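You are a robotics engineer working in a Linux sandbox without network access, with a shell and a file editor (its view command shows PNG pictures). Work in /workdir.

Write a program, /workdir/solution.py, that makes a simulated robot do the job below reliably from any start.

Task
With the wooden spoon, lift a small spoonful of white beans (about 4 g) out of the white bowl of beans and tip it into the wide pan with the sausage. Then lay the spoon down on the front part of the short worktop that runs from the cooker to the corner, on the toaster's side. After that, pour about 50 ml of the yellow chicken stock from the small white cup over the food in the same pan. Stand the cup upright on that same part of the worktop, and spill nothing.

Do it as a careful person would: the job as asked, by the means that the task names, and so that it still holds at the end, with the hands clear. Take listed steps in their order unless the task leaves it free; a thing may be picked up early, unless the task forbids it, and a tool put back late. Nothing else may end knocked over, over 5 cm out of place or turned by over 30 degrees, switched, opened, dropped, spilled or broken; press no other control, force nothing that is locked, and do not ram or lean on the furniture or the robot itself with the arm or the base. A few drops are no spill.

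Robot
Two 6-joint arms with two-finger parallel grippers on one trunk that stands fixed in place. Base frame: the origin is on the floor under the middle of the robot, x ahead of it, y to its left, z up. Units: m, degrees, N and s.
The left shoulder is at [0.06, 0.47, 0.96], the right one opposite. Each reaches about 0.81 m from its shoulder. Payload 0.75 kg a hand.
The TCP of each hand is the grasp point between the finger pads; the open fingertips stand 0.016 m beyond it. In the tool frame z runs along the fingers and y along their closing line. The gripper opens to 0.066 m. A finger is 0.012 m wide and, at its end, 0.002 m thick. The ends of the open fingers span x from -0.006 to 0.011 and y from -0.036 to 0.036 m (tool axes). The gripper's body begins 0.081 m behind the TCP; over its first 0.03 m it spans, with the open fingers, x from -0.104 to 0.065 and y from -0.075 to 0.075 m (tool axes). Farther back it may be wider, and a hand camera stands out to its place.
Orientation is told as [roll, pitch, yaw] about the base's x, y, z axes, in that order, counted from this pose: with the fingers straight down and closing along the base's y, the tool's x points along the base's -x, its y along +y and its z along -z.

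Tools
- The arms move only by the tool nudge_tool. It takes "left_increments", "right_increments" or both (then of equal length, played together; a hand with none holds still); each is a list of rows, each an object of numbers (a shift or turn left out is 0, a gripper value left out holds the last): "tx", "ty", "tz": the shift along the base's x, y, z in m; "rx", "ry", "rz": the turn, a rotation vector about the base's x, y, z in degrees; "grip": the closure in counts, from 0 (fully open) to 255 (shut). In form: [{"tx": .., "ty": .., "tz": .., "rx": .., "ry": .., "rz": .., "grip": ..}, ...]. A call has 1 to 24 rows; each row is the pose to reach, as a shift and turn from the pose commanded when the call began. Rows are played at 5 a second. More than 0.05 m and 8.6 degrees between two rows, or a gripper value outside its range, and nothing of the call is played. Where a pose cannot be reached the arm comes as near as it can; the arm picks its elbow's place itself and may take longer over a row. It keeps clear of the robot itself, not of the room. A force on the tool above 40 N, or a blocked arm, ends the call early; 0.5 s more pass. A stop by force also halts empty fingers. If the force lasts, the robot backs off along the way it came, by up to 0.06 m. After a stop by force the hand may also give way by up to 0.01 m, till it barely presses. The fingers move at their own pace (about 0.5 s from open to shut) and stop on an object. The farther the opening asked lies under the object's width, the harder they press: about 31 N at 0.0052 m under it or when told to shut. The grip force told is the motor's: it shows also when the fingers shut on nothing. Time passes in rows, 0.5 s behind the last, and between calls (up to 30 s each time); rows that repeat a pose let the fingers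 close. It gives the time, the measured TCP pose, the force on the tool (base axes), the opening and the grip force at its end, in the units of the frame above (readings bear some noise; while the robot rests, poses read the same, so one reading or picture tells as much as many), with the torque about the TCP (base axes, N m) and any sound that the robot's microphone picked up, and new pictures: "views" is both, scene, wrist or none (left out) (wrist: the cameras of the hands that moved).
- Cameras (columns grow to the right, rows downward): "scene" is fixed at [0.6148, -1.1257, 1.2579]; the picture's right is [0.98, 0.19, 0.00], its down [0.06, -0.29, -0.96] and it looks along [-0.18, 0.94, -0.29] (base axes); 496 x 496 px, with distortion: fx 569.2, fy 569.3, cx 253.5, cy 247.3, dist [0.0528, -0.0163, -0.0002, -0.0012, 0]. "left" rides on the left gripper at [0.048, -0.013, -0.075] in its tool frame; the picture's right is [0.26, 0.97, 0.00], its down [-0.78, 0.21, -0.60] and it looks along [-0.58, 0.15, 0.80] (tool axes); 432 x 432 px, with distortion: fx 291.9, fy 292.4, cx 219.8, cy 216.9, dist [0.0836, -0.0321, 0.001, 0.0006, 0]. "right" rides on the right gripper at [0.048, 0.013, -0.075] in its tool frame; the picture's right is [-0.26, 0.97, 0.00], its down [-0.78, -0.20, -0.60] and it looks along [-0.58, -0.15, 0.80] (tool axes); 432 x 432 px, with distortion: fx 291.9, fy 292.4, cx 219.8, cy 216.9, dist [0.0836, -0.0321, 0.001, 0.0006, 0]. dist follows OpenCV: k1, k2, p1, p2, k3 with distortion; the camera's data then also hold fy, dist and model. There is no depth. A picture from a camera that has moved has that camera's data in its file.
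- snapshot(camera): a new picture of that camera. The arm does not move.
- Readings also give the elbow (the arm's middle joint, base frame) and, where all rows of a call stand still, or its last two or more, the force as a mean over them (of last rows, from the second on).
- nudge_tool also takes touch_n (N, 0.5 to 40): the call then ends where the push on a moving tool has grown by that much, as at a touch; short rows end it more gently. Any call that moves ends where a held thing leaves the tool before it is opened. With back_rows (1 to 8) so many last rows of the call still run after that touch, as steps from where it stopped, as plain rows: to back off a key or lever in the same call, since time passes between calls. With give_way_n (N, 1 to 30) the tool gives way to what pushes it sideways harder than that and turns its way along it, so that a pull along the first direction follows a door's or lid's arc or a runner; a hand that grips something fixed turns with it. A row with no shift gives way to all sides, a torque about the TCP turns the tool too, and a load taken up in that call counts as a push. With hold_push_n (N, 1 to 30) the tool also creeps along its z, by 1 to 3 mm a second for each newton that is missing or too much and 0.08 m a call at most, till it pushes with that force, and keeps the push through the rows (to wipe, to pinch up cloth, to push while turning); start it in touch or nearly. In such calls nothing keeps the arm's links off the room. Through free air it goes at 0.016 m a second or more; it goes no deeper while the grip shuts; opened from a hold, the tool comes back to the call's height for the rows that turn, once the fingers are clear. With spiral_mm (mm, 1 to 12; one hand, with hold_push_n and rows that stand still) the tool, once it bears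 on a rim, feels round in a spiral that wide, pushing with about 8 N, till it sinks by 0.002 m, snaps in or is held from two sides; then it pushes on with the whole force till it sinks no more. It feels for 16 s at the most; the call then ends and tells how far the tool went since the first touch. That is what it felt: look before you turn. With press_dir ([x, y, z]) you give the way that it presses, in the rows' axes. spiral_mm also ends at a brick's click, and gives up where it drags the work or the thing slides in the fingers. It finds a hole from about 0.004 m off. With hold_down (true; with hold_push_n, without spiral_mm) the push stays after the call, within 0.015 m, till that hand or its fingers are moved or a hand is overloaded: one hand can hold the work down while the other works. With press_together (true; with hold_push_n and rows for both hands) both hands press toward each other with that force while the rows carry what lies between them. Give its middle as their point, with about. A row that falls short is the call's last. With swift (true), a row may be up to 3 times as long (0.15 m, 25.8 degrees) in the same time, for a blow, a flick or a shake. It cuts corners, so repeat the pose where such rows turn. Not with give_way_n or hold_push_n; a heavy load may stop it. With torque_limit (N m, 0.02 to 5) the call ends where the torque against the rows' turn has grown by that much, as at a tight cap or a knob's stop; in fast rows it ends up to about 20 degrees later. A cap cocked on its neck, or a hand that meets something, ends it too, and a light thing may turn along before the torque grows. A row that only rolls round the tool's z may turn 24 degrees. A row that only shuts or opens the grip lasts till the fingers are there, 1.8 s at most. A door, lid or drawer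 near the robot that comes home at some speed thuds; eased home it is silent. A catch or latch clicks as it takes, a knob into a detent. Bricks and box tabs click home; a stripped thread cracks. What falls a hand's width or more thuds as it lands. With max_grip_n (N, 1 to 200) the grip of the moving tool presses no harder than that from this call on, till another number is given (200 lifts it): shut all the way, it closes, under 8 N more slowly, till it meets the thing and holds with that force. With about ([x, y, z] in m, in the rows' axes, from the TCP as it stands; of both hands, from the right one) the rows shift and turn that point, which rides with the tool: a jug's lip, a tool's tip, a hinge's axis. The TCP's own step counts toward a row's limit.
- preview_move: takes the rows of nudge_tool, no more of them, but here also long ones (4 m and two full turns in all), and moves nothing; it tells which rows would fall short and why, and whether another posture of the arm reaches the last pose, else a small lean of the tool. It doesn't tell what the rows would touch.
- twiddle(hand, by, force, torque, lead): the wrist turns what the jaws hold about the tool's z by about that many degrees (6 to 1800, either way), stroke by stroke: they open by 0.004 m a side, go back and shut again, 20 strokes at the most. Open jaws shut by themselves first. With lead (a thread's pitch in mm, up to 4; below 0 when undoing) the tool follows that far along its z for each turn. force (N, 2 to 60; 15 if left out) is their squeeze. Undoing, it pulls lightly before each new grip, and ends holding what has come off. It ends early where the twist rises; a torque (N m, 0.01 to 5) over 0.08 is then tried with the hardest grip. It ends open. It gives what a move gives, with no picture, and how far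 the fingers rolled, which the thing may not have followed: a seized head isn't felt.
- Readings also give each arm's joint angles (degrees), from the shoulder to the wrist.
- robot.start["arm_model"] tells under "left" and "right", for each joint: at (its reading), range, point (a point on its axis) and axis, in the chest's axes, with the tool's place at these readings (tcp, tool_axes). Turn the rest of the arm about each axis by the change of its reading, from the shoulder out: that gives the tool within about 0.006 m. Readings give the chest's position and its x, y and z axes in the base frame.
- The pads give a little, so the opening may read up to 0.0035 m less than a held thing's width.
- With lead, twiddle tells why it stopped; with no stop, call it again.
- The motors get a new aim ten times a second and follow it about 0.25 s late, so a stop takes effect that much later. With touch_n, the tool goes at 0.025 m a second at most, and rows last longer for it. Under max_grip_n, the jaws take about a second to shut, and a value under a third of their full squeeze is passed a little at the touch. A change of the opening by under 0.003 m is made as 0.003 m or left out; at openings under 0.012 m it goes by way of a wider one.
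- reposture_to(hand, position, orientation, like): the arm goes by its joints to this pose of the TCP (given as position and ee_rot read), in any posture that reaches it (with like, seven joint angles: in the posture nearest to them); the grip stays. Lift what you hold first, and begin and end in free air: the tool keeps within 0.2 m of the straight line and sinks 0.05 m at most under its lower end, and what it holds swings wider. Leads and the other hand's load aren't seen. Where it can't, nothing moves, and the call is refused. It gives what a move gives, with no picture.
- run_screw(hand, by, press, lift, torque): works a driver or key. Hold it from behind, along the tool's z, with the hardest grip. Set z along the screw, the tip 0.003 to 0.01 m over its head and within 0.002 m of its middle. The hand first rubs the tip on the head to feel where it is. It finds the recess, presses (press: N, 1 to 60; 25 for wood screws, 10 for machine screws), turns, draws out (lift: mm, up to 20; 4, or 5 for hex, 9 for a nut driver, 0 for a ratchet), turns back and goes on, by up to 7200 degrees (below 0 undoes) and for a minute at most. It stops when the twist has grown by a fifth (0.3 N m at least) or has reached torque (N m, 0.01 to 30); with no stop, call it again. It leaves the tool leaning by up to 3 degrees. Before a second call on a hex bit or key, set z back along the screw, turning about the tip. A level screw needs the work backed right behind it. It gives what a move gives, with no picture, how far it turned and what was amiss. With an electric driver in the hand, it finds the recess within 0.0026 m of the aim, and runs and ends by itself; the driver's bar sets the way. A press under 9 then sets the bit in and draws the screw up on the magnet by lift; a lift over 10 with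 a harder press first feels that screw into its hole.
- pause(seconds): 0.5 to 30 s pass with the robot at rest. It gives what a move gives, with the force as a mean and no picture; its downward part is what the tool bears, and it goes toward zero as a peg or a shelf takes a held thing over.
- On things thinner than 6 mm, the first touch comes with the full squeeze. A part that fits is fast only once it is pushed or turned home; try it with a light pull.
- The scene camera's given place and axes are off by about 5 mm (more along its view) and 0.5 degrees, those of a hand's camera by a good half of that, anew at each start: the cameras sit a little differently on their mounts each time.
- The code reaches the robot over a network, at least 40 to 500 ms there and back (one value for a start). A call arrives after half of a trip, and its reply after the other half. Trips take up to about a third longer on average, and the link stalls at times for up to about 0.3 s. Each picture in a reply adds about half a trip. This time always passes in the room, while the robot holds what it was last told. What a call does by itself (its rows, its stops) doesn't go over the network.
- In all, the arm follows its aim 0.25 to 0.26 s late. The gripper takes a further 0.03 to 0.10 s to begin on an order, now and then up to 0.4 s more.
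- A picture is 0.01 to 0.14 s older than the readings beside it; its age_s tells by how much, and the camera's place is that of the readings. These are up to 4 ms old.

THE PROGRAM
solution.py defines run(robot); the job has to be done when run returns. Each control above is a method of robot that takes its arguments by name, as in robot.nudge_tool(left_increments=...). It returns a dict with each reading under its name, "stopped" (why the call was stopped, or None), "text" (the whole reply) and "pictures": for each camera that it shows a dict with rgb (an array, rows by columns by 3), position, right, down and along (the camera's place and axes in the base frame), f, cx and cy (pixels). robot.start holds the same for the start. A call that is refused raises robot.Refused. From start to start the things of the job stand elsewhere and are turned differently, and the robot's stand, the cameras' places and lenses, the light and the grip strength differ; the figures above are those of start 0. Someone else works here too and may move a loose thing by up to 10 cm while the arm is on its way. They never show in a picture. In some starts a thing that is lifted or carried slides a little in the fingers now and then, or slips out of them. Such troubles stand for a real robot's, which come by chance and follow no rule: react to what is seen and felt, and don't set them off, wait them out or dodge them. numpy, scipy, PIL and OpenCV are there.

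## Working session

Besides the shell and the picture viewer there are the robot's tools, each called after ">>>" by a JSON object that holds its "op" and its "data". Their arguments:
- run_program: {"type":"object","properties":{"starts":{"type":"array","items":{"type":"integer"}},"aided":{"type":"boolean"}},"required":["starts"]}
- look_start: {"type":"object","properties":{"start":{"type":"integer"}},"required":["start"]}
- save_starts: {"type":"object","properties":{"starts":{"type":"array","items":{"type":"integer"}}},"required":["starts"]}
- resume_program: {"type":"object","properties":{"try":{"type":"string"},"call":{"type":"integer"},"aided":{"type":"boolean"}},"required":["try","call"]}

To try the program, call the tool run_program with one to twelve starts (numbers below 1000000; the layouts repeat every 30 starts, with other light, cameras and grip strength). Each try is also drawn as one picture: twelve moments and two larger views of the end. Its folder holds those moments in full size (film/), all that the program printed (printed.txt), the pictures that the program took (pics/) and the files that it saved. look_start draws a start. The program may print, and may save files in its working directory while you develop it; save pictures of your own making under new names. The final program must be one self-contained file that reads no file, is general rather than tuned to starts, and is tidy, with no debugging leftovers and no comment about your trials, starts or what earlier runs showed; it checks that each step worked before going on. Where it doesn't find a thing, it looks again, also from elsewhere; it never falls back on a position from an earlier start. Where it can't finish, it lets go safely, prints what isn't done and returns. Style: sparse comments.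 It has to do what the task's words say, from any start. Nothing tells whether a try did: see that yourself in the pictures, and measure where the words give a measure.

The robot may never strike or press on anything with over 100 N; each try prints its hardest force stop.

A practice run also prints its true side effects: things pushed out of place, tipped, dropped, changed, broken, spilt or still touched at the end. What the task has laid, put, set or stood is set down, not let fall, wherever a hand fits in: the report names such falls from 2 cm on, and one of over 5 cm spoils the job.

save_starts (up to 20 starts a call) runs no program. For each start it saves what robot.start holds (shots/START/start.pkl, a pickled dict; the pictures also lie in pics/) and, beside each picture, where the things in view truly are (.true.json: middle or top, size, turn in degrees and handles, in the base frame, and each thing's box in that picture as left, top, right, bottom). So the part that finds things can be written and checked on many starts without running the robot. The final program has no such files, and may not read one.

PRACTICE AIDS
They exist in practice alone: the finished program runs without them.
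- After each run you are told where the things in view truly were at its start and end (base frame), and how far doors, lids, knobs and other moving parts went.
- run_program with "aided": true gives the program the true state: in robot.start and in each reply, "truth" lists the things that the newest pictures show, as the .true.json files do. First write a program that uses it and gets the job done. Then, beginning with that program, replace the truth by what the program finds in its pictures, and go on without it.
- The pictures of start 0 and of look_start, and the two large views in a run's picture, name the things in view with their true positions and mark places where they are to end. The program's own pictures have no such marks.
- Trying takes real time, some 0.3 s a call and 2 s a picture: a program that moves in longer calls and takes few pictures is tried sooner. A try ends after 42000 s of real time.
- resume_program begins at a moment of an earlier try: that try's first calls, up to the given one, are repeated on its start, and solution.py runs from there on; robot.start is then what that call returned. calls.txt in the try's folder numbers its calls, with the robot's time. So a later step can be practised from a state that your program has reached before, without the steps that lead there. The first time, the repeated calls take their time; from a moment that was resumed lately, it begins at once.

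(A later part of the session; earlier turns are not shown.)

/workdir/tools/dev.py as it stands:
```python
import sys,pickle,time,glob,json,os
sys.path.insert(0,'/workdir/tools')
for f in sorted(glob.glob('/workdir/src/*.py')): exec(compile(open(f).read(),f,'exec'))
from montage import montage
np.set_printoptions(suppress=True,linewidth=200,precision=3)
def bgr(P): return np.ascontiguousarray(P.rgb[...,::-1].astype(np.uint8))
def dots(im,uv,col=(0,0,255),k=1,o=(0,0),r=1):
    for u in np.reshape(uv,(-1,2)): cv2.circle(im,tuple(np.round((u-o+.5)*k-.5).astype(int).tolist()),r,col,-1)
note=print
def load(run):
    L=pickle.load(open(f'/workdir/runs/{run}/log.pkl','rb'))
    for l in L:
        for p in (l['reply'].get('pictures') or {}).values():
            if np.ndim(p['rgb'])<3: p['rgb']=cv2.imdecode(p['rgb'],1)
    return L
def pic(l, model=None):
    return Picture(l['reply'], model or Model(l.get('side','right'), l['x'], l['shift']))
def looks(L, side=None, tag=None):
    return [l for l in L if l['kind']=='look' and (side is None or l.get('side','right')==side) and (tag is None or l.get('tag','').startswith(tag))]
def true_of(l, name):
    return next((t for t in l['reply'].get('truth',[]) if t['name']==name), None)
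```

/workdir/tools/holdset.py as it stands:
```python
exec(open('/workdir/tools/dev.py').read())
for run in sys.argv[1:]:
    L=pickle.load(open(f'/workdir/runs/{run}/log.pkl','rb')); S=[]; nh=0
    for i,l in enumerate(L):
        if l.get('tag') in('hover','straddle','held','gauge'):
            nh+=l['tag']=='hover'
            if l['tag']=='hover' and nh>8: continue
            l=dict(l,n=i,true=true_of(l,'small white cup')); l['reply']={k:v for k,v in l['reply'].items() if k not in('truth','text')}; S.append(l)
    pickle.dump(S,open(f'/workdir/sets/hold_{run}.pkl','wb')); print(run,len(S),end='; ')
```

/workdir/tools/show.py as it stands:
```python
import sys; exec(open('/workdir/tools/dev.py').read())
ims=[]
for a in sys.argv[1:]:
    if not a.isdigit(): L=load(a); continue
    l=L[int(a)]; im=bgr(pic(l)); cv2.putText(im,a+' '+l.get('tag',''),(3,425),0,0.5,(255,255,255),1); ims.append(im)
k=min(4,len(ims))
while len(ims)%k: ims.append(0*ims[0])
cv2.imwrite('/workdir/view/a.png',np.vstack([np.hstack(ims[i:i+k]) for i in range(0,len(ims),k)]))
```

>>> {"op": "run_program", "data": {"starts": [143,123,124,125,126,127,128,129,130,131,132,133]}}

```text
start 143: the program ran to its end; ended at 348 s after 185 calls; force stops 0; side effects: none; picture: runs/031_start143/film.png
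truly, at the start (base frame, m): wooden spoon middle [0.402, -0.352, 0.92], turned 93.0 degrees; bean bowl middle [0.53, -0.519, 0.95], turned -175.0 degrees; saute pan middle [0.455, 0.054, 0.967], turned -154.0 degrees; short worktop top [0.52, -0.39, 0.914], turned -90.0 degrees; small white cup middle [0.535, -0.355, 0.95], turned -49.0 degrees; phone middle [0.425, 0.695, 0.918], turned -72.0 degrees
truly, at the end (base frame, m): wooden spoon middle [0.414, -0.353, 0.92], turned 90.0 degrees; bean bowl middle [0.53, -0.519, 0.95], turned -174.0 degrees; saute pan middle [0.455, 0.054, 0.967], turned -154.0 degrees; short worktop top [0.52, -0.39, 0.914], turned -90.0 degrees; small white cup middle [0.522, -0.261, 0.95], turned -62.0 degrees; phone middle [0.425, 0.695, 0.918], turned -72.0 degrees
truly, parts that move: toaster cancel button slides from 0 (shut) to 2 (open) mm: -0 at the start, -0 to -0 on the way, -0 at the end; toaster browning dial turns from 0 (shut) to 250 (open) degrees: 100 at the start, 100 to 100 on the way, 100 at the end; gadget drawer slides from 0 (shut) to 380 (open) mm: 0 at the start, 0 to 0 on the way, 0 at the end; toaster lever slides from 0 (shut) to 76 (open) mm: -0 at the start, -0 to -0 on the way, -0 at the end; microwave time dial turns from 0 (shut) to 240 (open) degrees: 0 at the start, 0 to 0 on the way, 0 at the end; microwave stop button slides from 0 (shut) to 2 (open) mm: -0 at the start, -0 to -0 on the way, -0 at the end; microwave start button slides from 0 (shut) to 2 (open) mm: -0 at the start, -0 to -0 on the way, -0 at the end; oven dial turns from 0 (shut) to 260 (open) degrees: 0 at the start, 0 to 0 on the way, 0 at the end

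start 123: the program ran to its end; ended at 418 s after 218 calls; force stops 0; side effects: none; picture: runs/031_start123/film.png
truly, at the start (base frame, m): wooden spoon middle [0.352, -0.352, 0.92], turned 93.0 degrees; bean bowl middle [0.478, -0.44, 0.95], turned -90.0 degrees; saute pan middle [0.404, 0.054, 0.967], turned -154.0 degrees; short worktop top [0.47, -0.39, 0.914], turned -90.0 degrees; small white cup middle [0.525, -0.265, 0.95], turned 1.0 degrees; phone middle [0.375, 0.695, 0.918], turned -72.0 degrees; saucepan middle [0.626, 0.52, 0.992], turned 142.0 degrees; salt pig middle [0.651, -0.249, 0.973], turned -108.0 degrees
truly, at the end (base frame, m): wooden spoon middle [0.355, -0.308, 0.92], turned 91.0 degrees; bean bowl middle [0.478, -0.441, 0.95], turned -91.0 degrees; saute pan middle [0.404, 0.054, 0.967], turned -154.0 degrees; short worktop top [0.47, -0.39, 0.914], turned -90.0 degrees; small white cup middle [0.462, -0.257, 0.95], turned 5.0 degrees; saucepan middle [0.626, 0.52, 0.992], turned 142.0 degrees; salt pig middle [0.651, -0.249, 0.973], turned -108.0 degrees
truly, parts that move: toaster cancel button slides from 0 (shut) to 2 (open) mm: -0 at the start, -0 to -0 on the way, -0 at the end; toaster browning dial turns from 0 (shut) to 250 (open) degrees: 100 at the start, 100 to 100 on the way, 100 at the end; toaster lever slides from 0 (shut) to 76 (open) mm: -0 at the start, -0 to -0 on the way, -0 at the end; gadget drawer slides from 0 (shut) to 380 (open) mm: 0 at the start, 0 to 0 on the way, 0 at the end; microwave time dial turns from 0 (shut) to 240 (open) degrees: 0 at the start, 0 to 0 on the way, 0 at the end; oven dial turns from 0 (shut) to 260 (open) degrees: 0 at the start, 0 to 0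 on the way, 0 at the end; rear right ring knob turns from 0 (shut) to 165 (open) degrees: 0 at the start, 0 to 0 on the way, 0 at the end; front right ring knob turns from 0 (shut) to 165 (open) degrees: 0 at the start, 0 to 0 on the way, 0 at the end

start 124: the program ran to its end; ended at 278 s after 177 calls; force stops 1, the hardest at 43 N; side effects: none; picture: runs/031_start124/film.png
truly, at the start (base frame, m): wooden spoon middle [0.352, -0.402, 0.92], turned 93.0 degrees; bean bowl middle [0.478, -0.49, 0.95], turned -90.0 degrees; saute pan middle [0.316, -0.006, 0.967], turned -171.0 degrees; short worktop top [0.47, -0.44, 0.914], turned -90.0 degrees; small white cup middle [0.499, -0.281, 0.95], turned -155.0 degrees; phone middle [0.375, 0.645, 0.918], turned -72.0 degrees; hob light button middle [0.549, 0.475, 1.49], slid to -0.0 (shut 0.0, open 0.002); saucepan middle [0.626, 0.47, 0.992], turned 142.0 degrees; toaster cancel button middle [0.595, -0.518, 0.952], slid to -0.0 (shut 0.0, open 0.002)
truly, at the end (base frame, m): wooden spoon middle [0.356, -0.372, 0.92], turned 90.0 degrees; bean bowl middle [0.478, -0.49, 0.95], turned -90.0 degrees; saute pan middle [0.316, -0.006, 0.967], turned -171.0 degrees; short worktop top [0.47, -0.44, 0.914], turned -90.0 degrees; small white cup middle [0.485, -0.326, 0.95], turned -176.0 degrees; phone middle [0.375, 0.645, 0.918], turned -72.0 degrees; hob light button middle [0.549, 0.475, 1.49], slid to -0.0 (shut 0.0, open 0.002); saucepan middle [0.626, 0.47, 0.992], turned 142.0 degrees; toaster cancel button middle [0.595, -0.518, 0.952], slid to -0.0 (shut 0.0, open 0.002)
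truly, parts that move: hob light button slides from 0 (shut) to 2 (open) mm: -0 at the start, -0 to -0 on the way, -0 at the end; toaster cancel button slides from 0 (shut) to 2 (open) mm: -0 at the start, -0 to -0 on the way, -0 at the end; toaster browning dial turns from 0 (shut) to 250 (open) degrees: 100 at the start, 100 to 100 on the way, 100 at the end; gadget drawer slides from 0 (shut) to 380 (open) mm: 0 at the start, 0 to 0 on the way, 0 at the end; toaster lever slides from 0 (shut) to 76 (open) mm: -0 at the start, -0 to -0 on the way, -0 at the end; microwave start button slides from 0 (shut) to 2 (open) mm: -0 at the start, -0 to -0 on the way, -0 at the end; microwave stop button slides from 0 (shut) to 2 (open) mm: -0 at the start, -0 to -0 on the way, -0 at the end; microwave time dial turns from 0 (shut) to 240 (open) degrees: 0 at the start, 0 to 0 on the way, 0 at the end

start 125: the program ran to its end; ended at 274 s after 151 calls; force stops 0; side effects: none; picture: runs/031_start125/film.png
truly, at the start (base frame, m): wooden spoon middle [0.352, -0.352, 0.92], turned 93.0 degrees; bean bowl middle [0.478, -0.511, 0.95], turned 2.0 degrees; saute pan middle [0.404, 0.054, 0.967], turned -154.0 degrees; short worktop top [0.47, -0.39, 0.914], turned -90.0 degrees; small white cup middle [0.439, -0.333, 0.95], turned -112.0 degrees; phone middle [0.375, 0.695, 0.918], turned -72.0 degrees; saucepan middle [0.626, 0.52, 0.992], turned 142.0 degrees; toaster cancel button middle [0.596, -0.468, 0.952], slid to -0.0 (shut 0.0, open 0.002)
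truly, at the end (base frame, m): wooden spoon middle [0.365, -0.402, 0.92], turned 90.0 degrees; bean bowl middle [0.478, -0.511, 0.95], turned 2.0 degrees; saute pan middle [0.404, 0.054, 0.967], turned -154.0 degrees; short worktop top [0.47, -0.39, 0.914], turned -90.0 degrees; small white cup middle [0.471, -0.26, 0.95], turned -40.0 degrees; phone middle [0.375, 0.695, 0.918], turned -72.0 degrees; saucepan middle [0.626, 0.52, 0.992], turned 142.0 degrees; toaster cancel button middle [0.596, -0.468, 0.952], slid to -0.0 (shut 0.0, open 0.002)
truly, parts that move: toaster cancel button slides from 0 (shut) to 2 (open) mm: -0 at the start, -0 to -0 on the way, -0 at the end; toaster browning dial turns from 0 (shut) to 250 (open) degrees: 100 at the start, 100 to 100 on the way, 100 at the end; gadget drawer slides from 0 (shut) to 380 (open) mm: 0 at the start, 0 to 0 on the way, 0 at the end; toaster lever slides from 0 (shut) to 76 (open) mm: -0 at the start, -0 to -0 on the way, -0 at the end; oven dial turns from 0 (shut) to 260 (open) degrees: 0 at the start, 0 to 0 on the way, 0 at the end; rear right ring knob turns from 0 (shut) to 165 (open) degrees: 0 at the start, 0 to 0 on the way, 0 at the end; front right ring knob turns from 0 (shut) to 165 (open) degrees: 0 at the start, 0 to 0 on the way, 0 at the end; oven light button slides from 0 (shut) to 2 (open) mm: -0 at the start, -0 to -0 on the way, -0 at the end

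start 126: the program ran to its end; ended at 374 s after 217 calls; force stops 0; side effects: none; picture: runs/031_start126/film.png
truly, at the start (base frame, m): wooden spoon middle [0.352, -0.352, 0.92], turned 93.0 degrees; bean bowl middle [0.478, -0.44, 0.95], turned -90.0 degrees; saute pan middle [0.485, 0.077, 0.967], turned 6.0 degrees; short worktop top [0.47, -0.39, 0.914], turned -90.0 degrees; small white cup middle [0.496, -0.229, 0.95], turned 102.0 degrees; phone middle [0.375, 0.695, 0.918], turned -72.0 degrees; saucepan middle [0.626, 0.52, 0.992], turned 142.0 degrees; toaster cancel button middle [0.595, -0.468, 0.952], slid to -0.0 (shut 0.0, open 0.002); toaster browning dial middle [0.583, -0.527, 0.952], turned to 100.0 degrees (shut 0.0, open 250.0)
truly, at the end (base frame, m): wooden spoon middle [0.365, -0.299, 0.92], turned 89.0 degrees; bean bowl middle [0.478, -0.441, 0.95], turned -91.0 degrees; saute pan middle [0.485, 0.077, 0.967], turned 6.0 degrees; short worktop top [0.47, -0.39, 0.914], turned -90.0 degrees; small white cup middle [0.473, -0.258, 0.95], turned 84.0 degrees; phone middle [0.375, 0.695, 0.918], turned -72.0 degrees; saucepan middle [0.626, 0.52, 0.992], turned 142.0 degrees; toaster cancel button middle [0.595, -0.468, 0.952], slid to -0.0 (shut 0.0, open 0.002)
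truly, parts that move: toaster cancel button slides from 0 (shut) to 2 (open) mm: -0 at the start, -0 to -0 on the way, -0 at the end; toaster browning dial turns from 0 (shut) to 250 (open) degrees: 100 at the start, 100 to 100 on the way, 100 at the end; gadget drawer slides from 0 (shut) to 380 (open) mm: 0 at the start, 0 to 0 on the way, 0 at the end; toaster lever slides from 0 (shut) to 76 (open) mm: -0 at the start, -0 to -0 on the way, -0 at the end; microwave start button slides from 0 (shut) to 2 (open) mm: -0 at the start, -0 to -0 on the way, -0 at the end; microwave stop button slides from 0 (shut) to 2 (open) mm: -0 at the start, -0 to -0 on the way, -0 at the end; microwave time dial turns from 0 (shut) to 240 (open) degrees: 0 at the start, 0 to 0 on the way, 0 at the end; oven door turns from 0 (shut) to 88 (open) degrees: 0 at the start, 0 to 0 on the way, 0 at the end

start 127: the program ran to its end; ended at 398 s after 203 calls; force stops 0; side effects: none; picture: runs/031_start127/film.png
truly, at the start (base frame, m): wooden spoon middle [0.336, -0.402, 0.92], turned 96.0 degrees; bean bowl middle [0.48, -0.483, 0.95], turned 100.0 degrees; saute pan middle [0.405, 0.054, 0.967], turned -154.0 degrees; short worktop top [0.47, -0.39, 0.914], turned -90.0 degrees; small white cup middle [0.503, -0.285, 0.95], turned -152.0 degrees; phone middle [0.375, 0.695, 0.918], turned -72.0 degrees; saucepan middle [0.626, 0.52, 0.992], turned 142.0 degrees; toaster cancel button middle [0.595, -0.468, 0.952], slid to -0.0 (shut 0.0, open 0.002)
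truly, at the end (base frame, m): wooden spoon middle [0.361, -0.355, 0.92], turned 90.0 degrees; bean bowl middle [0.479, -0.481, 0.95], turned 103.0 degrees; saute pan middle [0.405, 0.054, 0.967], turned -154.0 degrees; short worktop top [0.47, -0.39, 0.914], turned -90.0 degrees; small white cup middle [0.471, -0.258, 0.95], turned 156.0 degrees; saucepan middle [0.626, 0.52, 0.992], turned 142.0 degrees; toaster cancel button middle [0.595, -0.468, 0.952], slid to -0.0 (shut 0.0, open 0.002)
truly, parts that move: toaster cancel button slides from 0 (shut) to 2 (open) mm: -0 at the start, -0 to -0 on the way, -0 at the end; toaster browning dial turns from 0 (shut) to 250 (open) degrees: 100 at the start, 100 to 100 on the way, 100 at the end; toaster lever slides from 0 (shut) to 76 (open) mm: -0 at the start, -0 to -0 on the way, -0 at the end; gadget drawer slides from 0 (shut) to 380 (open) mm: 0 at the start, 0 to 0 on the way, 0 at the end; microwave start button slides from 0 (shut) to 2 (open) mm: -0 at the start, -0 to -0 on the way, -0 at the end; microwave stop button slides from 0 (shut) to 2 (open) mm: -0 at the start, -0 to -0 on the way, -0 at the end; microwave time dial turns from 0 (shut) to 240 (open) degrees: 0 at the start, 0 to 0 on the way, 0 at the end; oven dial turns from 0 (shut) to 260 (open) degrees: 0 at the start, 0 to 0 on the way, 0 at the end

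start 128: the program ran to its end; ended at 287 s after 161 calls; force stops 0; side effects: none; picture: runs/031_start128/film.png
truly, at the start (base frame, m): wooden spoon middle [0.352, -0.402, 0.92], turned 93.0 degrees; bean bowl middle [0.475, -0.406, 0.95], turned 87.0 degrees; saute pan middle [0.367, 0.063, 0.967], turned -180.0 degrees; short worktop top [0.47, -0.44, 0.914], turned -90.0 degrees; small white cup middle [0.451, -0.25, 0.95], turned -115.0 degrees; phone middle [0.375, 0.645, 0.918], turned -72.0 degrees; saucepan middle [0.626, 0.47, 0.992], turned 142.0 degrees
truly, at the end (base frame, m): wooden spoon middle [0.363, -0.594, 0.92], turned 91.0 degrees; bean bowl middle [0.475, -0.406, 0.95], turned 87.0 degrees; saute pan middle [0.367, 0.063, 0.967], turned -180.0 degrees; short worktop top [0.47, -0.44, 0.914], turned -90.0 degrees; small white cup middle [0.428, -0.262, 0.95], turned -113.0 degrees; phone middle [0.375, 0.645, 0.918], turned -72.0 degrees; saucepan middle [0.626, 0.47, 0.992], turned 142.0 degrees
truly, parts that move: toaster cancel button slides from 0 (shut) to 2 (open) mm: -0 at the start, -0 to -0 on the way, -0 at the end; toaster browning dial turns from 0 (shut) to 250 (open) degrees: 100 at the start, 100 to 100 on the way, 100 at the end; gadget drawer slides from 0 (shut) to 380 (open) mm: 0 at the start, 0 to 0 on the way, 0 at the end; toaster lever slides from 0 (shut) to 76 (open) mm: -0 at the start, -0 to -0 on the way, -0 at the end; microwave start button slides from 0 (shut) to 2 (open) mm: -0 at the start, -0 to -0 on the way, -0 at the end; oven dial turns from 0 (shut) to 260 (open) degrees: 0 at the start, 0 to 0 on the way, 0 at the end; rear right ring knob turns from 0 (shut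) to 165 (open) degrees: 0 at the start, 0 to 0 on the way, 0 at the end; front right ring knob turns from 0 (shut) to 165 (open) degrees: 0 at the start, 0 to 0 on the way, 0 at the end

start 129: the program ran to its end; ended at 225 s after 141 calls; force stops 0; side effects: none; picture: runs/031_start129/film.png
truly, at the start (base frame, m): wooden spoon middle [0.349, -0.423, 0.92], turned 89.0 degrees; bean bowl middle [0.479, -0.458, 0.95], turned -5.0 degrees; saute pan middle [0.405, 0.054, 0.967], turned -154.0 degrees; short worktop top [0.47, -0.39, 0.914], turned -90.0 degrees; small white cup middle [0.448, -0.324, 0.95], turned -21.0 degrees; phone middle [0.375, 0.695, 0.918], turned -72.0 degrees; toaster cancel button middle [0.595, -0.468, 0.952], slid to -0.0 (shut 0.0, open 0.002); saucepan middle [0.626, 0.52, 0.992], turned 142.0 degrees; toaster browning dial middle [0.583, -0.527, 0.952], turned to 100.0 degrees (shut 0.0, open 250.0)
truly, at the end (base frame, m): wooden spoon middle [0.363, -0.348, 0.92], turned 89.0 degrees; bean bowl middle [0.479, -0.458, 0.95], turned -5.0 degrees; saute pan middle [0.405, 0.054, 0.967], turned -154.0 degrees; short worktop top [0.47, -0.39, 0.914], turned -90.0 degrees; small white cup middle [0.473, -0.259, 0.95], turned 1.0 degrees; phone middle [0.375, 0.695, 0.918], turned -72.0 degrees; toaster cancel button middle [0.595, -0.468, 0.952], slid to -0.0 (shut 0.0, open 0.002); saucepan middle [0.626, 0.52, 0.992], turned 142.0 degrees; toaster browning dial middle [0.583, -0.527, 0.952], turned to 100.0 degrees (shut 0.0, open 250.0)
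truly, parts that move: toaster cancel button slides from 0 (shut) to 2 (open) mm: -0 at the start, -0 to -0 on the way, -0 at the end; toaster browning dial turns from 0 (shut) to 250 (open) degrees: 100 at the start, 100 to 100 on the way, 100 at the end; gadget drawer slides from 0 (shut) to 380 (open) mm: 0 at the start, 0 to 0 on the way, 0 at the end; toaster lever slides from 0 (shut) to 76 (open) mm: -0 at the start, -0 to -0 on the way, -0 at the end; oven dial turns from 0 (shut) to 260 (open) degrees: 0 at the start, 0 to 0 on the way, 0 at the end; rear right ring knob turns from 0 (shut) to 165 (open) degrees: 0 at the start, 0 to 0 on the way, 0 at the end; front right ring knob turns from 0 (shut) to 165 (open) degrees: 0 at the start, 0 to 0 on the way, 0 at the end; oven light button slides from 0 (shut) to 2 (open) mm: -0 at the start, -0 to -0 on the way, -0 at the end

start 130: the program ran to its end; ended at 474 s after 262 calls; force stops 0; side effects: none; picture: runs/031_start130/film.png
truly, at the start (base frame, m): wooden spoon middle [0.452, -0.352, 0.92], turned 93.0 degrees; bean bowl middle [0.578, -0.44, 0.95], turned -90.0 degrees; saute pan middle [0.431, 0.054, 0.967], turned -178.0 degrees; short worktop top [0.57, -0.39, 0.914], turned -90.0 degrees; small white cup middle [0.596, -0.179, 0.95], turned 78.0 degrees; phone middle [0.475, 0.695, 0.918], turned -72.0 degrees
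truly, at the end (base frame, m): wooden spoon middle [0.453, -0.325, 0.92], turned 89.0 degrees; bean bowl middle [0.579, -0.442, 0.95], turned -94.0 degrees; saute pan middle [0.431, 0.054, 0.967], turned -178.0 degrees; short worktop top [0.57, -0.39, 0.914], turned -90.0 degrees; small white cup middle [0.5, -0.561, 0.95], turned 37.0 degrees; phone middle [0.475, 0.695, 0.918], turned -72.0 degrees
truly, parts that move: toaster cancel button slides from 0 (shut) to 2 (open) mm: -0 at the start, -0 to -0 on the way, -0 at the end; toaster browning dial turns from 0 (shut) to 250 (open) degrees: 100 at the start, 100 to 100 on the way, 100 at the end; gadget drawer slides from 0 (shut) to 380 (open) mm: 0 at the start, 0 to 0 on the way, 0 at the end; toaster lever slides from 0 (shut) to 76 (open) mm: -0 at the start, -0 to -0 on the way, -0 at the end; rear right ring knob turns from 0 (shut) to 165 (open) degrees: 0 at the start, 0 to 0 on the way, 0 at the end; oven dial turns from 0 (shut) to 260 (open) degrees: 0 at the start, 0 to 0 on the way, 0 at the end; front right ring knob turns from 0 (shut) to 165 (open) degrees: 0 at the start, 0 to 0 on the way, 0 at the end

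start 131: the program ran to its end; ended at 579 s after 302 calls; force stops 0; side effects: none; picture: runs/031_start131/film.png
truly, at the start (base frame, m): wooden spoon middle [0.352, -0.352, 0.92], turned 93.0 degrees; bean bowl middle [0.478, -0.44, 0.95], turned -90.0 degrees; saute pan middle [0.339, 0.108, 0.967], turned -178.0 degrees; small white cup middle [0.453, -0.183, 0.95], turned 115.0 degrees; phone middle [0.375, 0.695, 0.918], turned -72.0 degrees; saucepan middle [0.626, 0.52, 0.992], turned 142.0 degrees; toaster cancel button middle [0.595, -0.468, 0.952], slid to -0.0 (shut 0.0, open 0.002); toaster browning dial middle [0.583, -0.527, 0.952], turned to 100.0 degrees (shut 0.0, open 250.0)
truly, at the end (base frame, m): wooden spoon middle [0.362, -0.284, 0.92], turned 89.0 degrees; bean bowl middle [0.479, -0.442, 0.95], turned -94.0 degrees; saute pan middle [0.339, 0.108, 0.967], turned -178.0 degrees; short worktop top [0.47, -0.39, 0.914], turned -90.0 degrees; small white cup middle [0.493, -0.222, 0.95], turned -19.0 degrees; phone middle [0.375, 0.695, 0.918], turned -72.0 degrees; saucepan middle [0.626, 0.52, 0.992], turned 142.0 degrees; toaster cancel button middle [0.595, -0.468, 0.952], slid to -0.0 (shut 0.0, open 0.002)
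truly, parts that move: toaster cancel button slides from 0 (shut) to 2 (open) mm: -0 at the start, -0 to -0 on the way, -0 at the end; toaster browning dial turns from 0 (shut) to 250 (open) degrees: 100 at the start, 100 to 100 on the way, 100 at the end; gadget drawer slides from 0 (shut) to 380 (open) mm: 0 at the start, 0 to 0 on the way, 0 at the end; toaster lever slides from 0 (shut) to 76 (open) mm: -0 at the start, -0 to -0 on the way, -0 at the end; oven dial turns from 0 (shut) to 260 (open) degrees: 0 at the start, 0 to 0 on the way, 0 at the end; rear right ring knob turns from 0 (shut) to 165 (open) degrees: 0 at the start, 0 to 0 on the way, 0 at the end; front right ring knob turns from 0 (shut) to 165 (open) degrees: 0 at the start, 0 to 0 on the way, 0 at the end

start 132: the program ran to its end; ended at 380 s after 275 calls; force stops 0; side effects: small cup tipped; spilled 76 ml or g; saute pan was pushed out of place; something was spilt; picture: runs/031_start132/film.png
truly, at the start (base frame, m): wooden spoon middle [0.352, -0.352, 0.92], turned 93.0 degrees; bean bowl middle [0.484, -0.482, 0.95], turned 175.0 degrees; saute pan middle [0.405, 0.054, 0.967], turned -154.0 degrees; short worktop top [0.47, -0.39, 0.914], turned -90.0 degrees; small white cup middle [0.503, -0.286, 0.95], turned 58.0 degrees; phone middle [0.375, 0.695, 0.918], turned -72.0 degrees; saucepan middle [0.626, 0.52, 0.992], turned 142.0 degrees
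truly, at the end (base frame, m): wooden spoon middle [0.36, -0.338, 0.92], turned 90.0 degrees; bean bowl middle [0.484, -0.482, 0.95], turned 175.0 degrees; saute pan middle [0.395, 0.195, 0.967], turned -164.0 degrees; short worktop top [0.47, -0.39, 0.914], turned -90.0 degrees; small white cup middle [0.448, -0.244, 0.938], turned 42.0 degrees; phone middle [0.375, 0.695, 0.918], turned -72.0 degrees; saucepan middle [0.626, 0.52, 0.992], turned 142.0 degrees
truly, parts that move: toaster cancel button slides from 0 (shut) to 2 (open) mm: -0 at the start, -0 to -0 on the way, -0 at the end; toaster browning dial turns from 0 (shut) to 250 (open) degrees: 100 at the start, 100 to 100 on the way, 100 at the end; gadget drawer slides from 0 (shut) to 380 (open) mm: 0 at the start, 0 to 0 on the way, 0 at the end; toaster lever slides from 0 (shut) to 76 (open) mm: -0 at the start, -0 to -0 on the way, -0 at the end; oven dial turns from 0 (shut) to 260 (open) degrees: 0 at the start, 0 to 0 on the way, 0 at the end; rear right ring knob turns from 0 (shut) to 165 (open) degrees: 0 at the start, 0 to 0 on the way, 0 at the end; front right ring knob turns from 0 (shut) to 165 (open) degrees: 0 at the start, 0 to 0 on the way, 0 at the end; oven light button slides from 0 (shut) to 2 (open) mm: -0 at the start, -0 to -0 on the way, -0 at the end
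Not done: pour the stock, stand the cup on the worktop (the cup is not to be seen).

start 133: the program ran to its end; ended at 237 s after 130 calls; force stops 0; side effects: none; picture: runs/031_start133/film.png
truly, at the start (base frame, m): wooden spoon middle [0.352, -0.352, 0.92], turned 93.0 degrees; bean bowl middle [0.491, -0.474, 0.95], turned 93.0 degrees; saute pan middle [0.405, 0.054, 0.967], turned -154.0 degrees; short worktop top [0.47, -0.39, 0.914], turned -90.0 degrees; small white cup middle [0.513, -0.301, 0.95], turned -1.0 degrees; phone middle [0.375, 0.695, 0.918], turned -72.0 degrees; saucepan middle [0.626, 0.52, 0.992], turned 142.0 degrees; toaster browning dial middle [0.583, -0.527, 0.952], turned to 100.0 degrees (shut 0.0, open 250.0)
truly, at the end (base frame, m): wooden spoon middle [0.36, -0.355, 0.92], turned 91.0 degrees; bean bowl middle [0.491, -0.474, 0.95], turned 93.0 degrees; saute pan middle [0.405, 0.054, 0.967], turned -154.0 degrees; short worktop top [0.47, -0.39, 0.914], turned -90.0 degrees; small white cup middle [0.469, -0.26, 0.95], turned -43.0 degrees; phone middle [0.375, 0.695, 0.918], turned -72.0 degrees; saucepan middle [0.626, 0.52, 0.992], turned 142.0 degrees; toaster browning dial middle [0.583, -0.527, 0.952], turned to 100.0 degrees (shut 0.0, open 250.0)
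truly, parts that move: toaster browning dial turns from 0 (shut) to 250 (open) degrees: 100 at the start, 100 to 100 on the way, 100 at the end; gadget drawer slides from 0 (shut) to 380 (open) mm: 0 at the start, 0 to 0 on the way, 0 at the end; toaster lever slides from 0 (shut) to 76 (open) mm: -0 at the start, -0 to -0 on the way, -0 at the end; toaster cancel button slides from 0 (shut) to 2 (open) mm: -0 at the start, -0 to -0 on the way, -0 at the end; microwave stop button slides from 0 (shut) to 2 (open) mm: -0 at the start, -0 to -0 on the way, -0 at the end; microwave time dial turns from 0 (shut) to 240 (open) degrees: 0 at the start, 0 to 0 on the way, 0 at the end; oven dial turns from 0 (shut) to 260 (open) degrees: 0 at the start, 0 to 0 on the way, 0 at the end; rear right ring knob turns from 0 (shut) to 165 (open) degrees: 0 at the start, 0 to 0 on the way, 0 at the end
```

```bash
cd /workdir; python3 tools/brief.py 031 | cut -c1-420; grep -B6 -A3 'stopped:' runs/031_start124/notes.txt | cut -c1-260; echo; grep -E 'food|pan |TIP|LAID|stopped|SETBACK|hold|HOLD|stance|GAUGE' runs/031_start132/notes.txt | cut -c1-240 | head -30
```

```text
031_start123 136min {dry:0} R D0s30=1 D10s30=0 D20s30=2 R D28s30=6 s35=3 TIP LAID pour72off20 49.9ml
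031_start124 136min {dry:0} <38 stopped in row 6  left the too> <60 stopped in row 3 (right hand):> R D0s30=4 TIP LAID pour68off0 46.9ml
031_start125 135min {dry:0} R D0s30=0 D10s30=4 TIP LAID pour71off10 50.6ml
031_start126 131min {dry:0} R D0s30=3 D5s30=2 R D13s30=6 s35=5 D8s30=5 TIP LAID pour69off5 49.2ml
031_start127 149min {dry:0} R D0s30=3 D5s30=0 D15s30=2 D23s30=3 TIP LAID pour71off5 49.9ml
031_start128 130min {dry:0} R D0s30=5 s35=5 D-2s30=4 TIP LAID pour68off0 54.2ml
031_start129 122min {dry:0} R D0s30=6 s35=4 TIP LAID pour68off75 47.3ml
031_start130 149min {dry:0} R D0s30=5 s35=5 D-2s30=3 D3s30=5 s35=3 D2s30=2 D10s30=4 TIP LAID pour68off0 48.9ml
031_start131 150min {dry:0} R D0s30=6 s35=5 D-5s30=5 s35=5 D-7s30=3 D-2s30=2 D7s30=2 R D15s30=6 s35=3 TIP LAID pour71off0 50.0ml
031_start132 21min {dry:0} R D0s30=3 D5s30=4 TIP LAID pour69off82 <175 the cup is not to be seen [('s> <200 the cup is not to be seen [('s> <224 the cup is not to be seen [('s> <248 the cup is not to be seen [('s> <272 the cup is not to be seen [('s> <272 Traceback (most recent call la>
031_start133 146min {dry:0} R D0s30=4 TIP LAID pour73off15 48.9ml
031_start143 145min {dry:0} R D0s30=2 D8s30=0 D18s30=4 TIP LAID pour71off97 47.9ml
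[32] spoon 0.07 [0.0002 0.0002 0.    ] [-0.0002 -0.      0.    ]
[33]    err [-0.5  0.1 -0.2] [0.  0.2 0.1] [0.9, 0.8, 7.8] 0.04
[34] spoon 0.025 [0.0001 0.001  0.    ] [-0.0001 -0.      0.    ]
[35]    err [-0.6 -0.9 -0.2] [ 0.1 -0.2  0.1] [2.1, 0.4, 7.7] 0.04
[36]    err [ 0.5 -0.8  2.3] [ 0.1 -0.2  0.1] [-2.7, -2.6, 8.9] 0.04
[37]    err [-0.1 -0.6  2.4] [ 0.  -0.   0.2] [-7.1, -3.3, 8.9] 0.0094
[38] stopped: stopped in row 6 (right hand): the held thing left the tool; the commanded pose is now the measured one []
[38] SETBACK stopped in row 6 (right hand): the held thing left the tool; the commanded pose is now the measured one [('serve', 1395), ('take', 1141), ('go', 860), ('follow', 852)]
[39]    err [1.3 1.4 1.6] [-0.1 -0.6 -0. ] [0.2, -0.3, -8.2] 0.0241
[40]    err [1.3 2.1 1.8] [-0.1 -1.  -0.4] [0.4, 0.1, -9.7] 0.0241
--
[54] spoon 0.07 [-0.0001  0.0003  0.    ] [-0.0002 -0.      0.    ]
[55]    err [ 0.2  0.6 -0.5] [0.1 0.  0.1] [2.7, -0.3, 7.9] 0.04
[56] spoon 0.025 None [-0.0049 -0.0001  0.    ]
[57]    err [-0.2  0.2  2.5] [0.2 0.  0.4] [2.3, -1.0, 14.9] 0.0404
[58]    err [0.1 0.2 2.3] [ 0.1 -0.1  0.1] [7.4, 0.4, 20.2] 0.0406
[59]    err [0.3 0.2 2.3] [-0.3 -0.3 -0.2] [3.1, -1.9, 22.7] 0.041
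[60] stopped: stopped in row 3 (right hand): the force on the tool passed its limit at 43 N (the readings are from after the stop); the commanded pose is now the measured one []
[60] SETBACK stopped in row 3 (right hand): the force on the tool passed its limit at 43 N (the readings are from after the stop); the commanded pose is now the measured one [('serve', 1395), ('take', 1134), ('close_in', 1126), ('go', 860), ('follow', 852)]
[61]    err [ 1.7 -1.  -6.6] [-0.5  0.3 -0.3] [0.6, -0.4, -9.3] 0.043
[62]    err [ 2.2  0.2 -2.8] [-0.8  1.2  0.5] [-18.5, 1.2, -10.1] 0.066

[16] pan [0.5164 0.0909 0.944 ]
[96] food 0.79 0.79 [0 0]
[96] TIP [40.0, 30.0, 1.0, 0.01, 0.99]
[113] LAID [ 0.3652 -0.2202  0.925 ] [0.0021 1.     0.    ]
[115] pan [0.5162 0.0898 0.944 ]
[123] GAUGE [ 0.5074 -0.2985  0.914 ] 1.0 0.013855250662681068
[123] stance 0.02 [ 0.5074 -0.2985  0.914 ] -32 [ 0.  0.  0. 55.  0.]
[132] hold [-0.0012 -0.0008 -0.0011 55.3367  0.4336] 0.6875
[132]    HOLD [-0.0012 -0.0008 -0.0006 55.2395  0.    ]
[134] hold [-0.0042 -0.0003 -0.0419 62.7053 -0.3827] 0.2
[136] food 0.22 0.1 [-6 47]
[137] hold [-0.0053 -0.0011  0.044  57.381   1.722 ] 0.2125
[140] hold [-0.0092 -0.0011 -0.0215 64.0307  0.8111] 0.175
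[142] hold [-0.0059 -0.0002 -0.016  57.1567  0.4594] 0.225
[145] hold [-0.0111 -0.0014 -0.02   67.9726  0.4302] 0.2625
[145] stance 0.02 [ 0.472 -0.269  0.914] -80 [-0.0012 -0.0008 -0.0006 55.2395  0.    ]
[147] hold [ 0.0007 -0.0008 -0.008  42.999   0.4972] 0.2375
[149] hold [-0.0072 -0.0013 -0.0106 52.4219  0.8709] 0.25
[150] hold [-0.0063 -0.0007 -0.0105 54.074   0.22  ] 0.2125
[155] GAUGE [ 0.4577 -0.2587  0.914 ] 0.17777777777777778 None
[175] SETBACK the cup is not to be seen [('serve', 1675), ('gauge', 1496), ('watch', 1027), ('locate', 1021)]
[178] pan [0.5432 0.2145 0.944 ]
[200] SETBACK the cup is not to be seen [('serve', 1667), ('watch', 1027), ('locate', 1021)]
[203] pan [0.5439 0.217  0.944 ]
[224] SETBACK the cup is not to be seen [('serve', 1667), ('watch', 1027), ('locate', 1021)]
[227] pan [0.5451 0.2159 0.944 ]
[248] SETBACK the cup is not to be seen [('serve', 1667), ('watch', 1027), ('locate', 1021)]
[251] pan [0.5437 0.2164 0.944 ]
[272] SETBACK the cup is not to be seen [('serve', 1667), ('watch', 1027), ('locate', 1021)]
```

View /workdir/runs/031_start132/film.png

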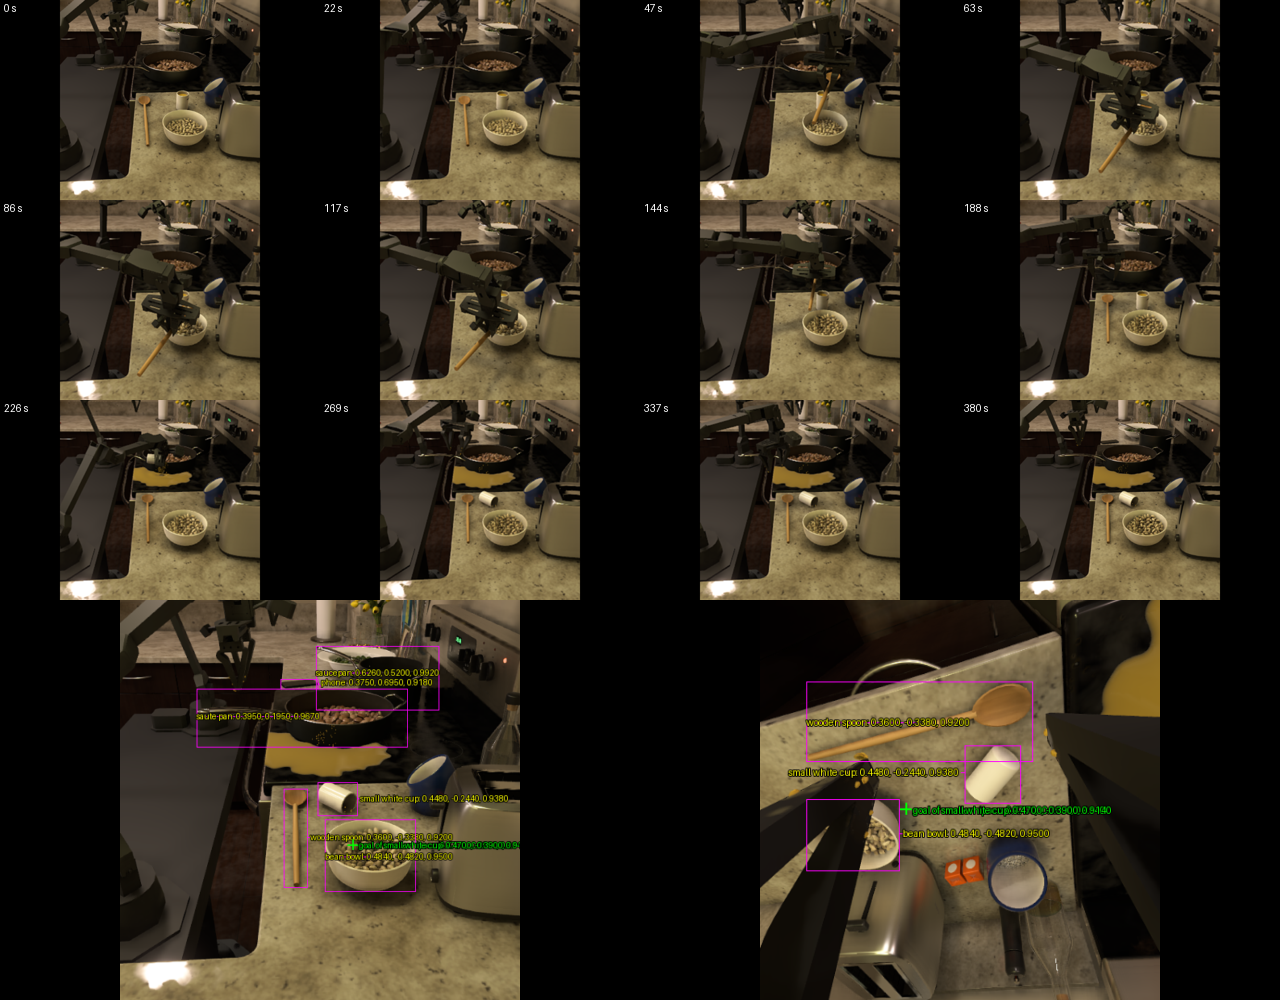

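```bash
cd /workdir && awk -F'[][]' '$2>=127 && $2<=139' runs/031_start132/notes.txt | cut -c1-150; python3 tools/show.py 031_start132 132 134 136 137 031_start124 54 56; ls runs/031_start132/film
```

```text
[127] hover [-0.0008  0.0012  0.    ] 0.7111111111111111
[128]    err [ 1.6 -2.   1. ] [ 0.1 -0.4 -0.2] [1.5, 1.3, 6.0] 0.066
[129]    err [ 0.8 -0.6  1.3] [-0.3 -0.3  0. ] [-11.0, -5.3, 1.8] 0.066
[130] straddle [-0.0006  0.0023 -0.002  55.8363 -0.902 ] 0.75
[131]    err [1.8 0.4 0.6] [ 0.5 -0.3 -0.2] [-5.2, -2.2, 3.5] 0.0422
[132] hold [-0.0012 -0.0008 -0.0011 55.3367  0.4336] 0.6875
[132]    HOLD [-0.0012 -0.0008 -0.0006 55.2395  0.    ]
[133]    err [-0.1  0.1 -6.6] [ 0.1  0.9 -0.5] [1.8, -0.6, -11.4] 0.0432
[134] hold [-0.0042 -0.0003 -0.0419 62.7053 -0.3827] 0.2
[135]    err [-0.1 -3.9 -2.8] [-1.   0.2 -0. ] [-11.5, -23.7, -3.7] 0.0436
[136] food 0.22 0.1 [-6 47]
[137] hold [-0.0053 -0.0011  0.044  57.381   1.722 ] 0.2125
[137] PLAN final 69.15066973111594 off 0.0824621125123532 heading -40.0 [np.float64(1.019), np.float64(1.009), np.float64(1.003)]
[138]    err [-0.9  0.6  6.1] [ 0.2 -1.2  0. ] [11.2, -1.1, 11.9] 0.066
[139]    err [0.8 0.7 1.3] [ 0.3 -0.4 -0.2] [0.4, -0.3, -0.3] 0.0429
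00_0s.png
01_22s.png
02_47s.png
03_63s.png
04_86s.png
05_117s.png
06_144s.png
07_188s.png
08_226s.png
09_269s.png
10_337s.png
11_380s.png
```

View /workdir/view/a.png

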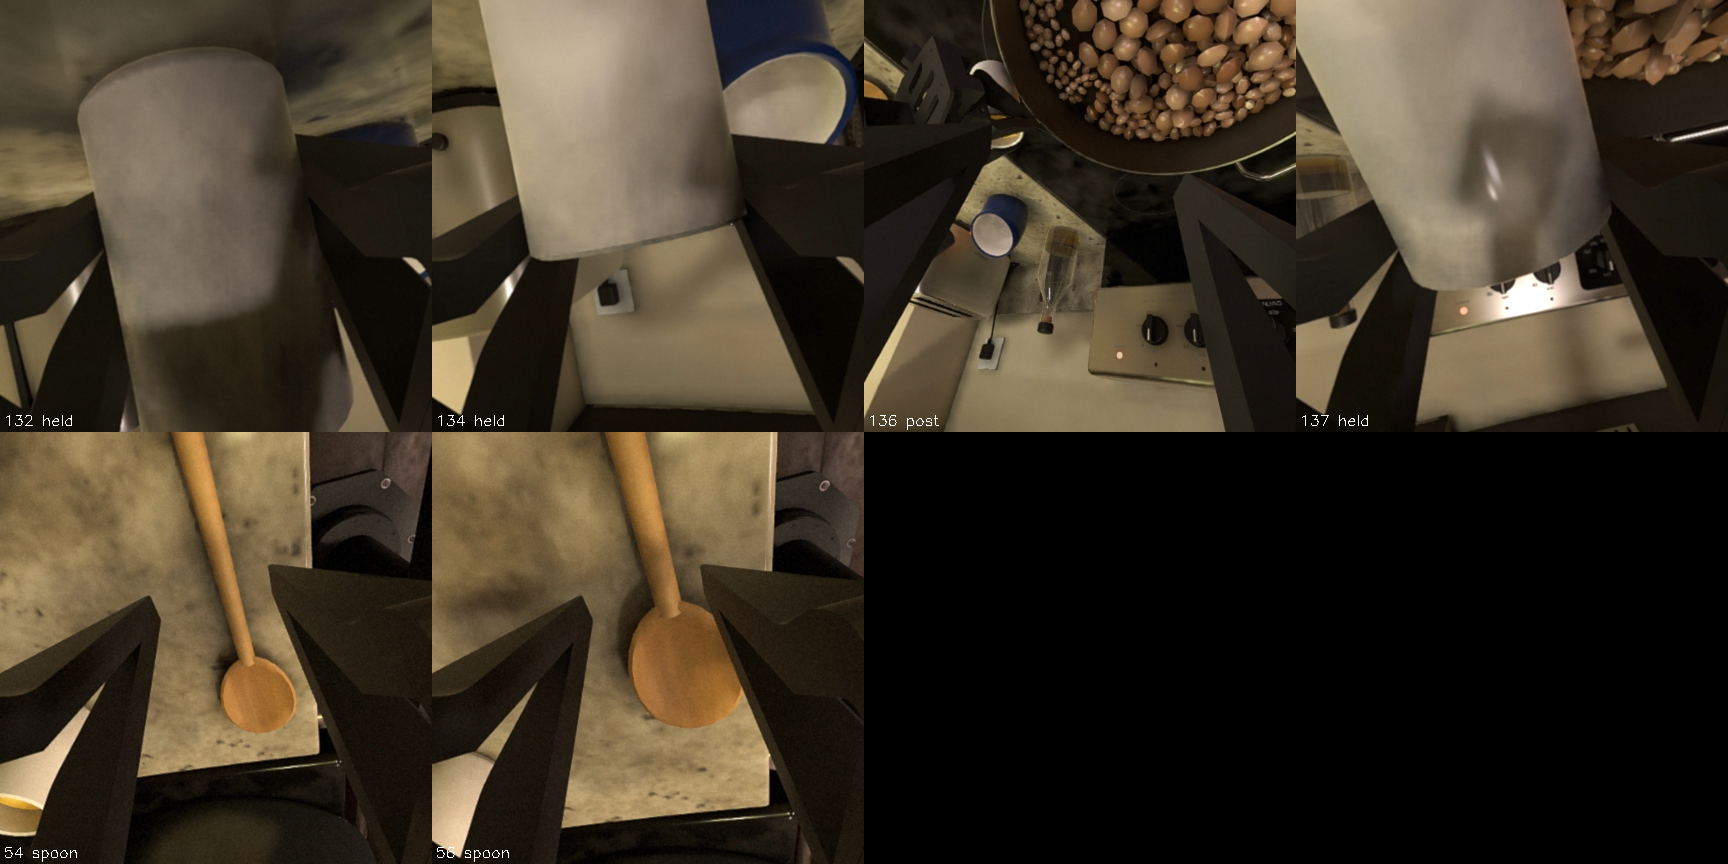

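```bash
cd /workdir && cat tools/showhold.py tools/holdeval.py; python3 tools/holdset.py $(cd runs; ls -d 030_* 031_*); echo; cat runs/03[01]*/notes.txt | grep '] hold' | awk '{print $NF}' | sort -n | awk '{a[NR]=$1} END {for(i=1;i<=22;i++) printf("%.2f ",a[i]); print NR}'
```

```text
import sys; exec(open('/workdir/tools/dev.py').read())
ims=[]
for a in sys.argv[1:]:
    if not a.isdigit(): S={l['n']:l for l in pickle.load(open(f'/workdir/sets/hold_{a}.pkl','rb'))}; continue
    l=S[int(a)]; p=l['reply']['pictures']['right']; p['rgb']=cv2.imdecode(p['rgb'],1); P=pic(l)
    hold,seen=fit_hold(P,np.array([0,-0.0007,0,55,0.]),(0.012,0.007,0.008,1.5,0.75) if l['tag']=='straddle' else (0.012,0.0004,0.045,18,0.75))
    im=(255*(bgr(P)/255)**0.6).astype(np.uint8); dots(im,cup_outline(P,hold[None])[0,0],(0,255,0))
    cv2.putText(im,f'{a} {seen:.2f} '+str(np.round(hold*[1000,1000,1000,1,1]).astype(int)),(3,20),0,0.5,(255,255,255),1); ims.append(im)
while len(ims)%4: ims.append(0*ims[0])
cv2.imwrite('/workdir/view/a.png',np.vstack([np.hstack(ims[i:i+4]) for i in range(0,len(ims),4)]))
exec(open('/workdir/tools/dev.py').read())
import multiprocessing as mp
cv2.setNumThreads(1); note=lambda *a:None
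def one(f):
    out=[os.path.basename(f)[5:-4]]; T=[]
    for l in pickle.load(open(f,'rb')):
        if l['tag'] not in('straddle','held'): continue
        p=l['reply']['pictures']['right']; p['rgb']=cv2.imdecode(p['rgb'],1); P=pic(l); lean=np.degrees(np.arccos(-P.hand[1][2,2])); t=time.time()
        if l['tag']=='straddle': h,g=fit_hold(P,np.array([0,0,(lean-55)*0.0003,lean,0]),(0.012,0.007,0.008,1.5,0.75)); first=True; out.append(f'\n  S{lean:.0f}')
        elif first: h,g=fit_hold(P,np.r_[h[0],-0.0005,h[2:4],0],(0.006,0.002,0.005,3,1.5)); first=False
        else: h,g=fit_hold(P,h,(0.012,0.0004,0.045,18,0.75))
        T.append(time.time()-t)
        out.append(f'{h[0]*1000:.0f},{h[2]*1000:.0f},a{h[3]:.0f}g{g*10:.0f}')
    return ' '.join(out)+(f' t{np.max(T):.1f}' if T else '')
with mp.Pool(2) as pool: print('\n'.join(pool.map(one,sorted(glob.glob('/workdir/sets/hold_'+(sys.argv[1] if len(sys.argv)>1 else '')+'*')))))
030_start120 13; 030_start121 23; 030_start122 13; 030_start135 23; 030_start136 13; 030_start143 0; 030_start145 13; 030_start148 14; 031_start123 15; 031_start124 13; 031_start125 13; 031_start126 13; 031_start127 13; 031_start128 13; 031_start129 13; 031_start130 14; 031_start131 15; 031_start132 13; 031_start133 13; 031_start143 13; 
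0.17 0.20 0.21 0.21 0.23 0.24 0.25 0.26 0.33 0.39 0.41 0.42 0.42 0.44 0.44 0.45 0.46 0.49 0.50 0.50 0.50 0.51 188
```

```bash
cd /workdir && grep '] hold' runs/03[01]*/notes.txt | awk '$NF<0.5' | grep -v start132 | sed 's/runs.//; s/notes.txt//' | cut -c1-90; grep -E 'hover|straddle|stance' runs/030_start121/notes.txt runs/030_start135/notes.txt -h | cut -c1-90
```

```text
030_start121/:[197] hold [-0.006  -0.0003 -0.0005 55.2623  0.3712] 0.4875
031_start123/:[192] hold [-0.0082 -0.0008 -0.005  56.4651  0.7357] 0.45
031_start125/:[140] hold [-0.0031 -0.0021  0.001  51.1099  1.5411] 0.425
031_start125/:[142] hold [-0.0027 -0.002   0.0017 53.5168  1.2139] 0.4125
031_start127/:[196] hold [-0.0022 -0.0005  0.0016 53.8851 -0.8616] 0.425
031_start128/:[149] hold [-0.0002 -0.0015 -0.0117 51.0518 -0.4198] 0.4375
031_start129/:[129] hold [-0.0021 -0.0018  0.0001 54.5475 -0.1131] 0.325
031_start133/:[118] hold [-0.0028 -0.0001 -0.0018 52.7646  0.5063] 0.3875
031_start143/:[177] hold [-0.0076 -0.0018 -0.0033 60.3739 -1.5618] 0.4375
031_start143/:[178] hold [-0.0076 -0.0019 -0.0032 60.081  -1.3827] 0.4625
[156] stance 0.008 [ 0.4629 -0.2228  0.914 ] -96 [ 0.      0.     -0.0075 30.      0.    ]
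[161] hover [0.0005 0.0009 0.    ] 0.8444444444444444
[167] straddle [ 0.0005  0.0007 -0.0082 30.7976 -0.5334] 0.85
[172] stance 0.02 [ 0.387 -0.211  0.914] -32 [ 0.0003 -0.0005 -0.0069 29.9694  0.    ]
[182] stance 0.02 [ 0.3862 -0.2099  0.914 ] -32 [ 0.  0.  0. 55.  0.]
[187] hover [-0.0008 -0.0004  0.    ] 0.8
[190] straddle [ 0.0017 -0.002  -0.0007 56.0848  0.0155] 0.7
[208] stance 0.02 [ 0.387 -0.211  0.914] -32 [-0.006  -0.0001  0.0005 55.0162  0.    ]
[204] stance 0.008 [ 0.4591 -0.2866  0.914 ] -32 [ 0.      0.     -0.0045 40.      0.    ]
[208] hover [-0.0002 -0.0003  0.    ] 0.8111111111111111
[211] straddle [ 0.001   0.0008 -0.0031 40.5763 -0.2137] 0.6625
[216] stance 0.02 [ 0.469 -0.297  0.914] -112 [-0.0007 -0.0013 -0.0024 39.828   0.    ]
[226] stance 0.012 [ 0.4686 -0.2956  0.914 ] -112 [ 0.      0.     -0.0021 48.      0.    
[229] hover [0.0002 0.0003 0.    ] 0.6111111111111112
[235] straddle [-0.0008 -0.0001 -0.0027 48.5771 -0.02  ] 0.675
[255] stance 0.02 [ 0.469 -0.297  0.914] -112 [-0.0012 -0.0015 -0.0034 47.8718  0.    ]
```

```bash
cd /workdir && python3 tools/showhold.py 031_start132 134 137 031_start129 129 031_start133 118 031_start143 177 031_start128 149 031_start125 142 031_start123 192
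```

```text
(no output)
```

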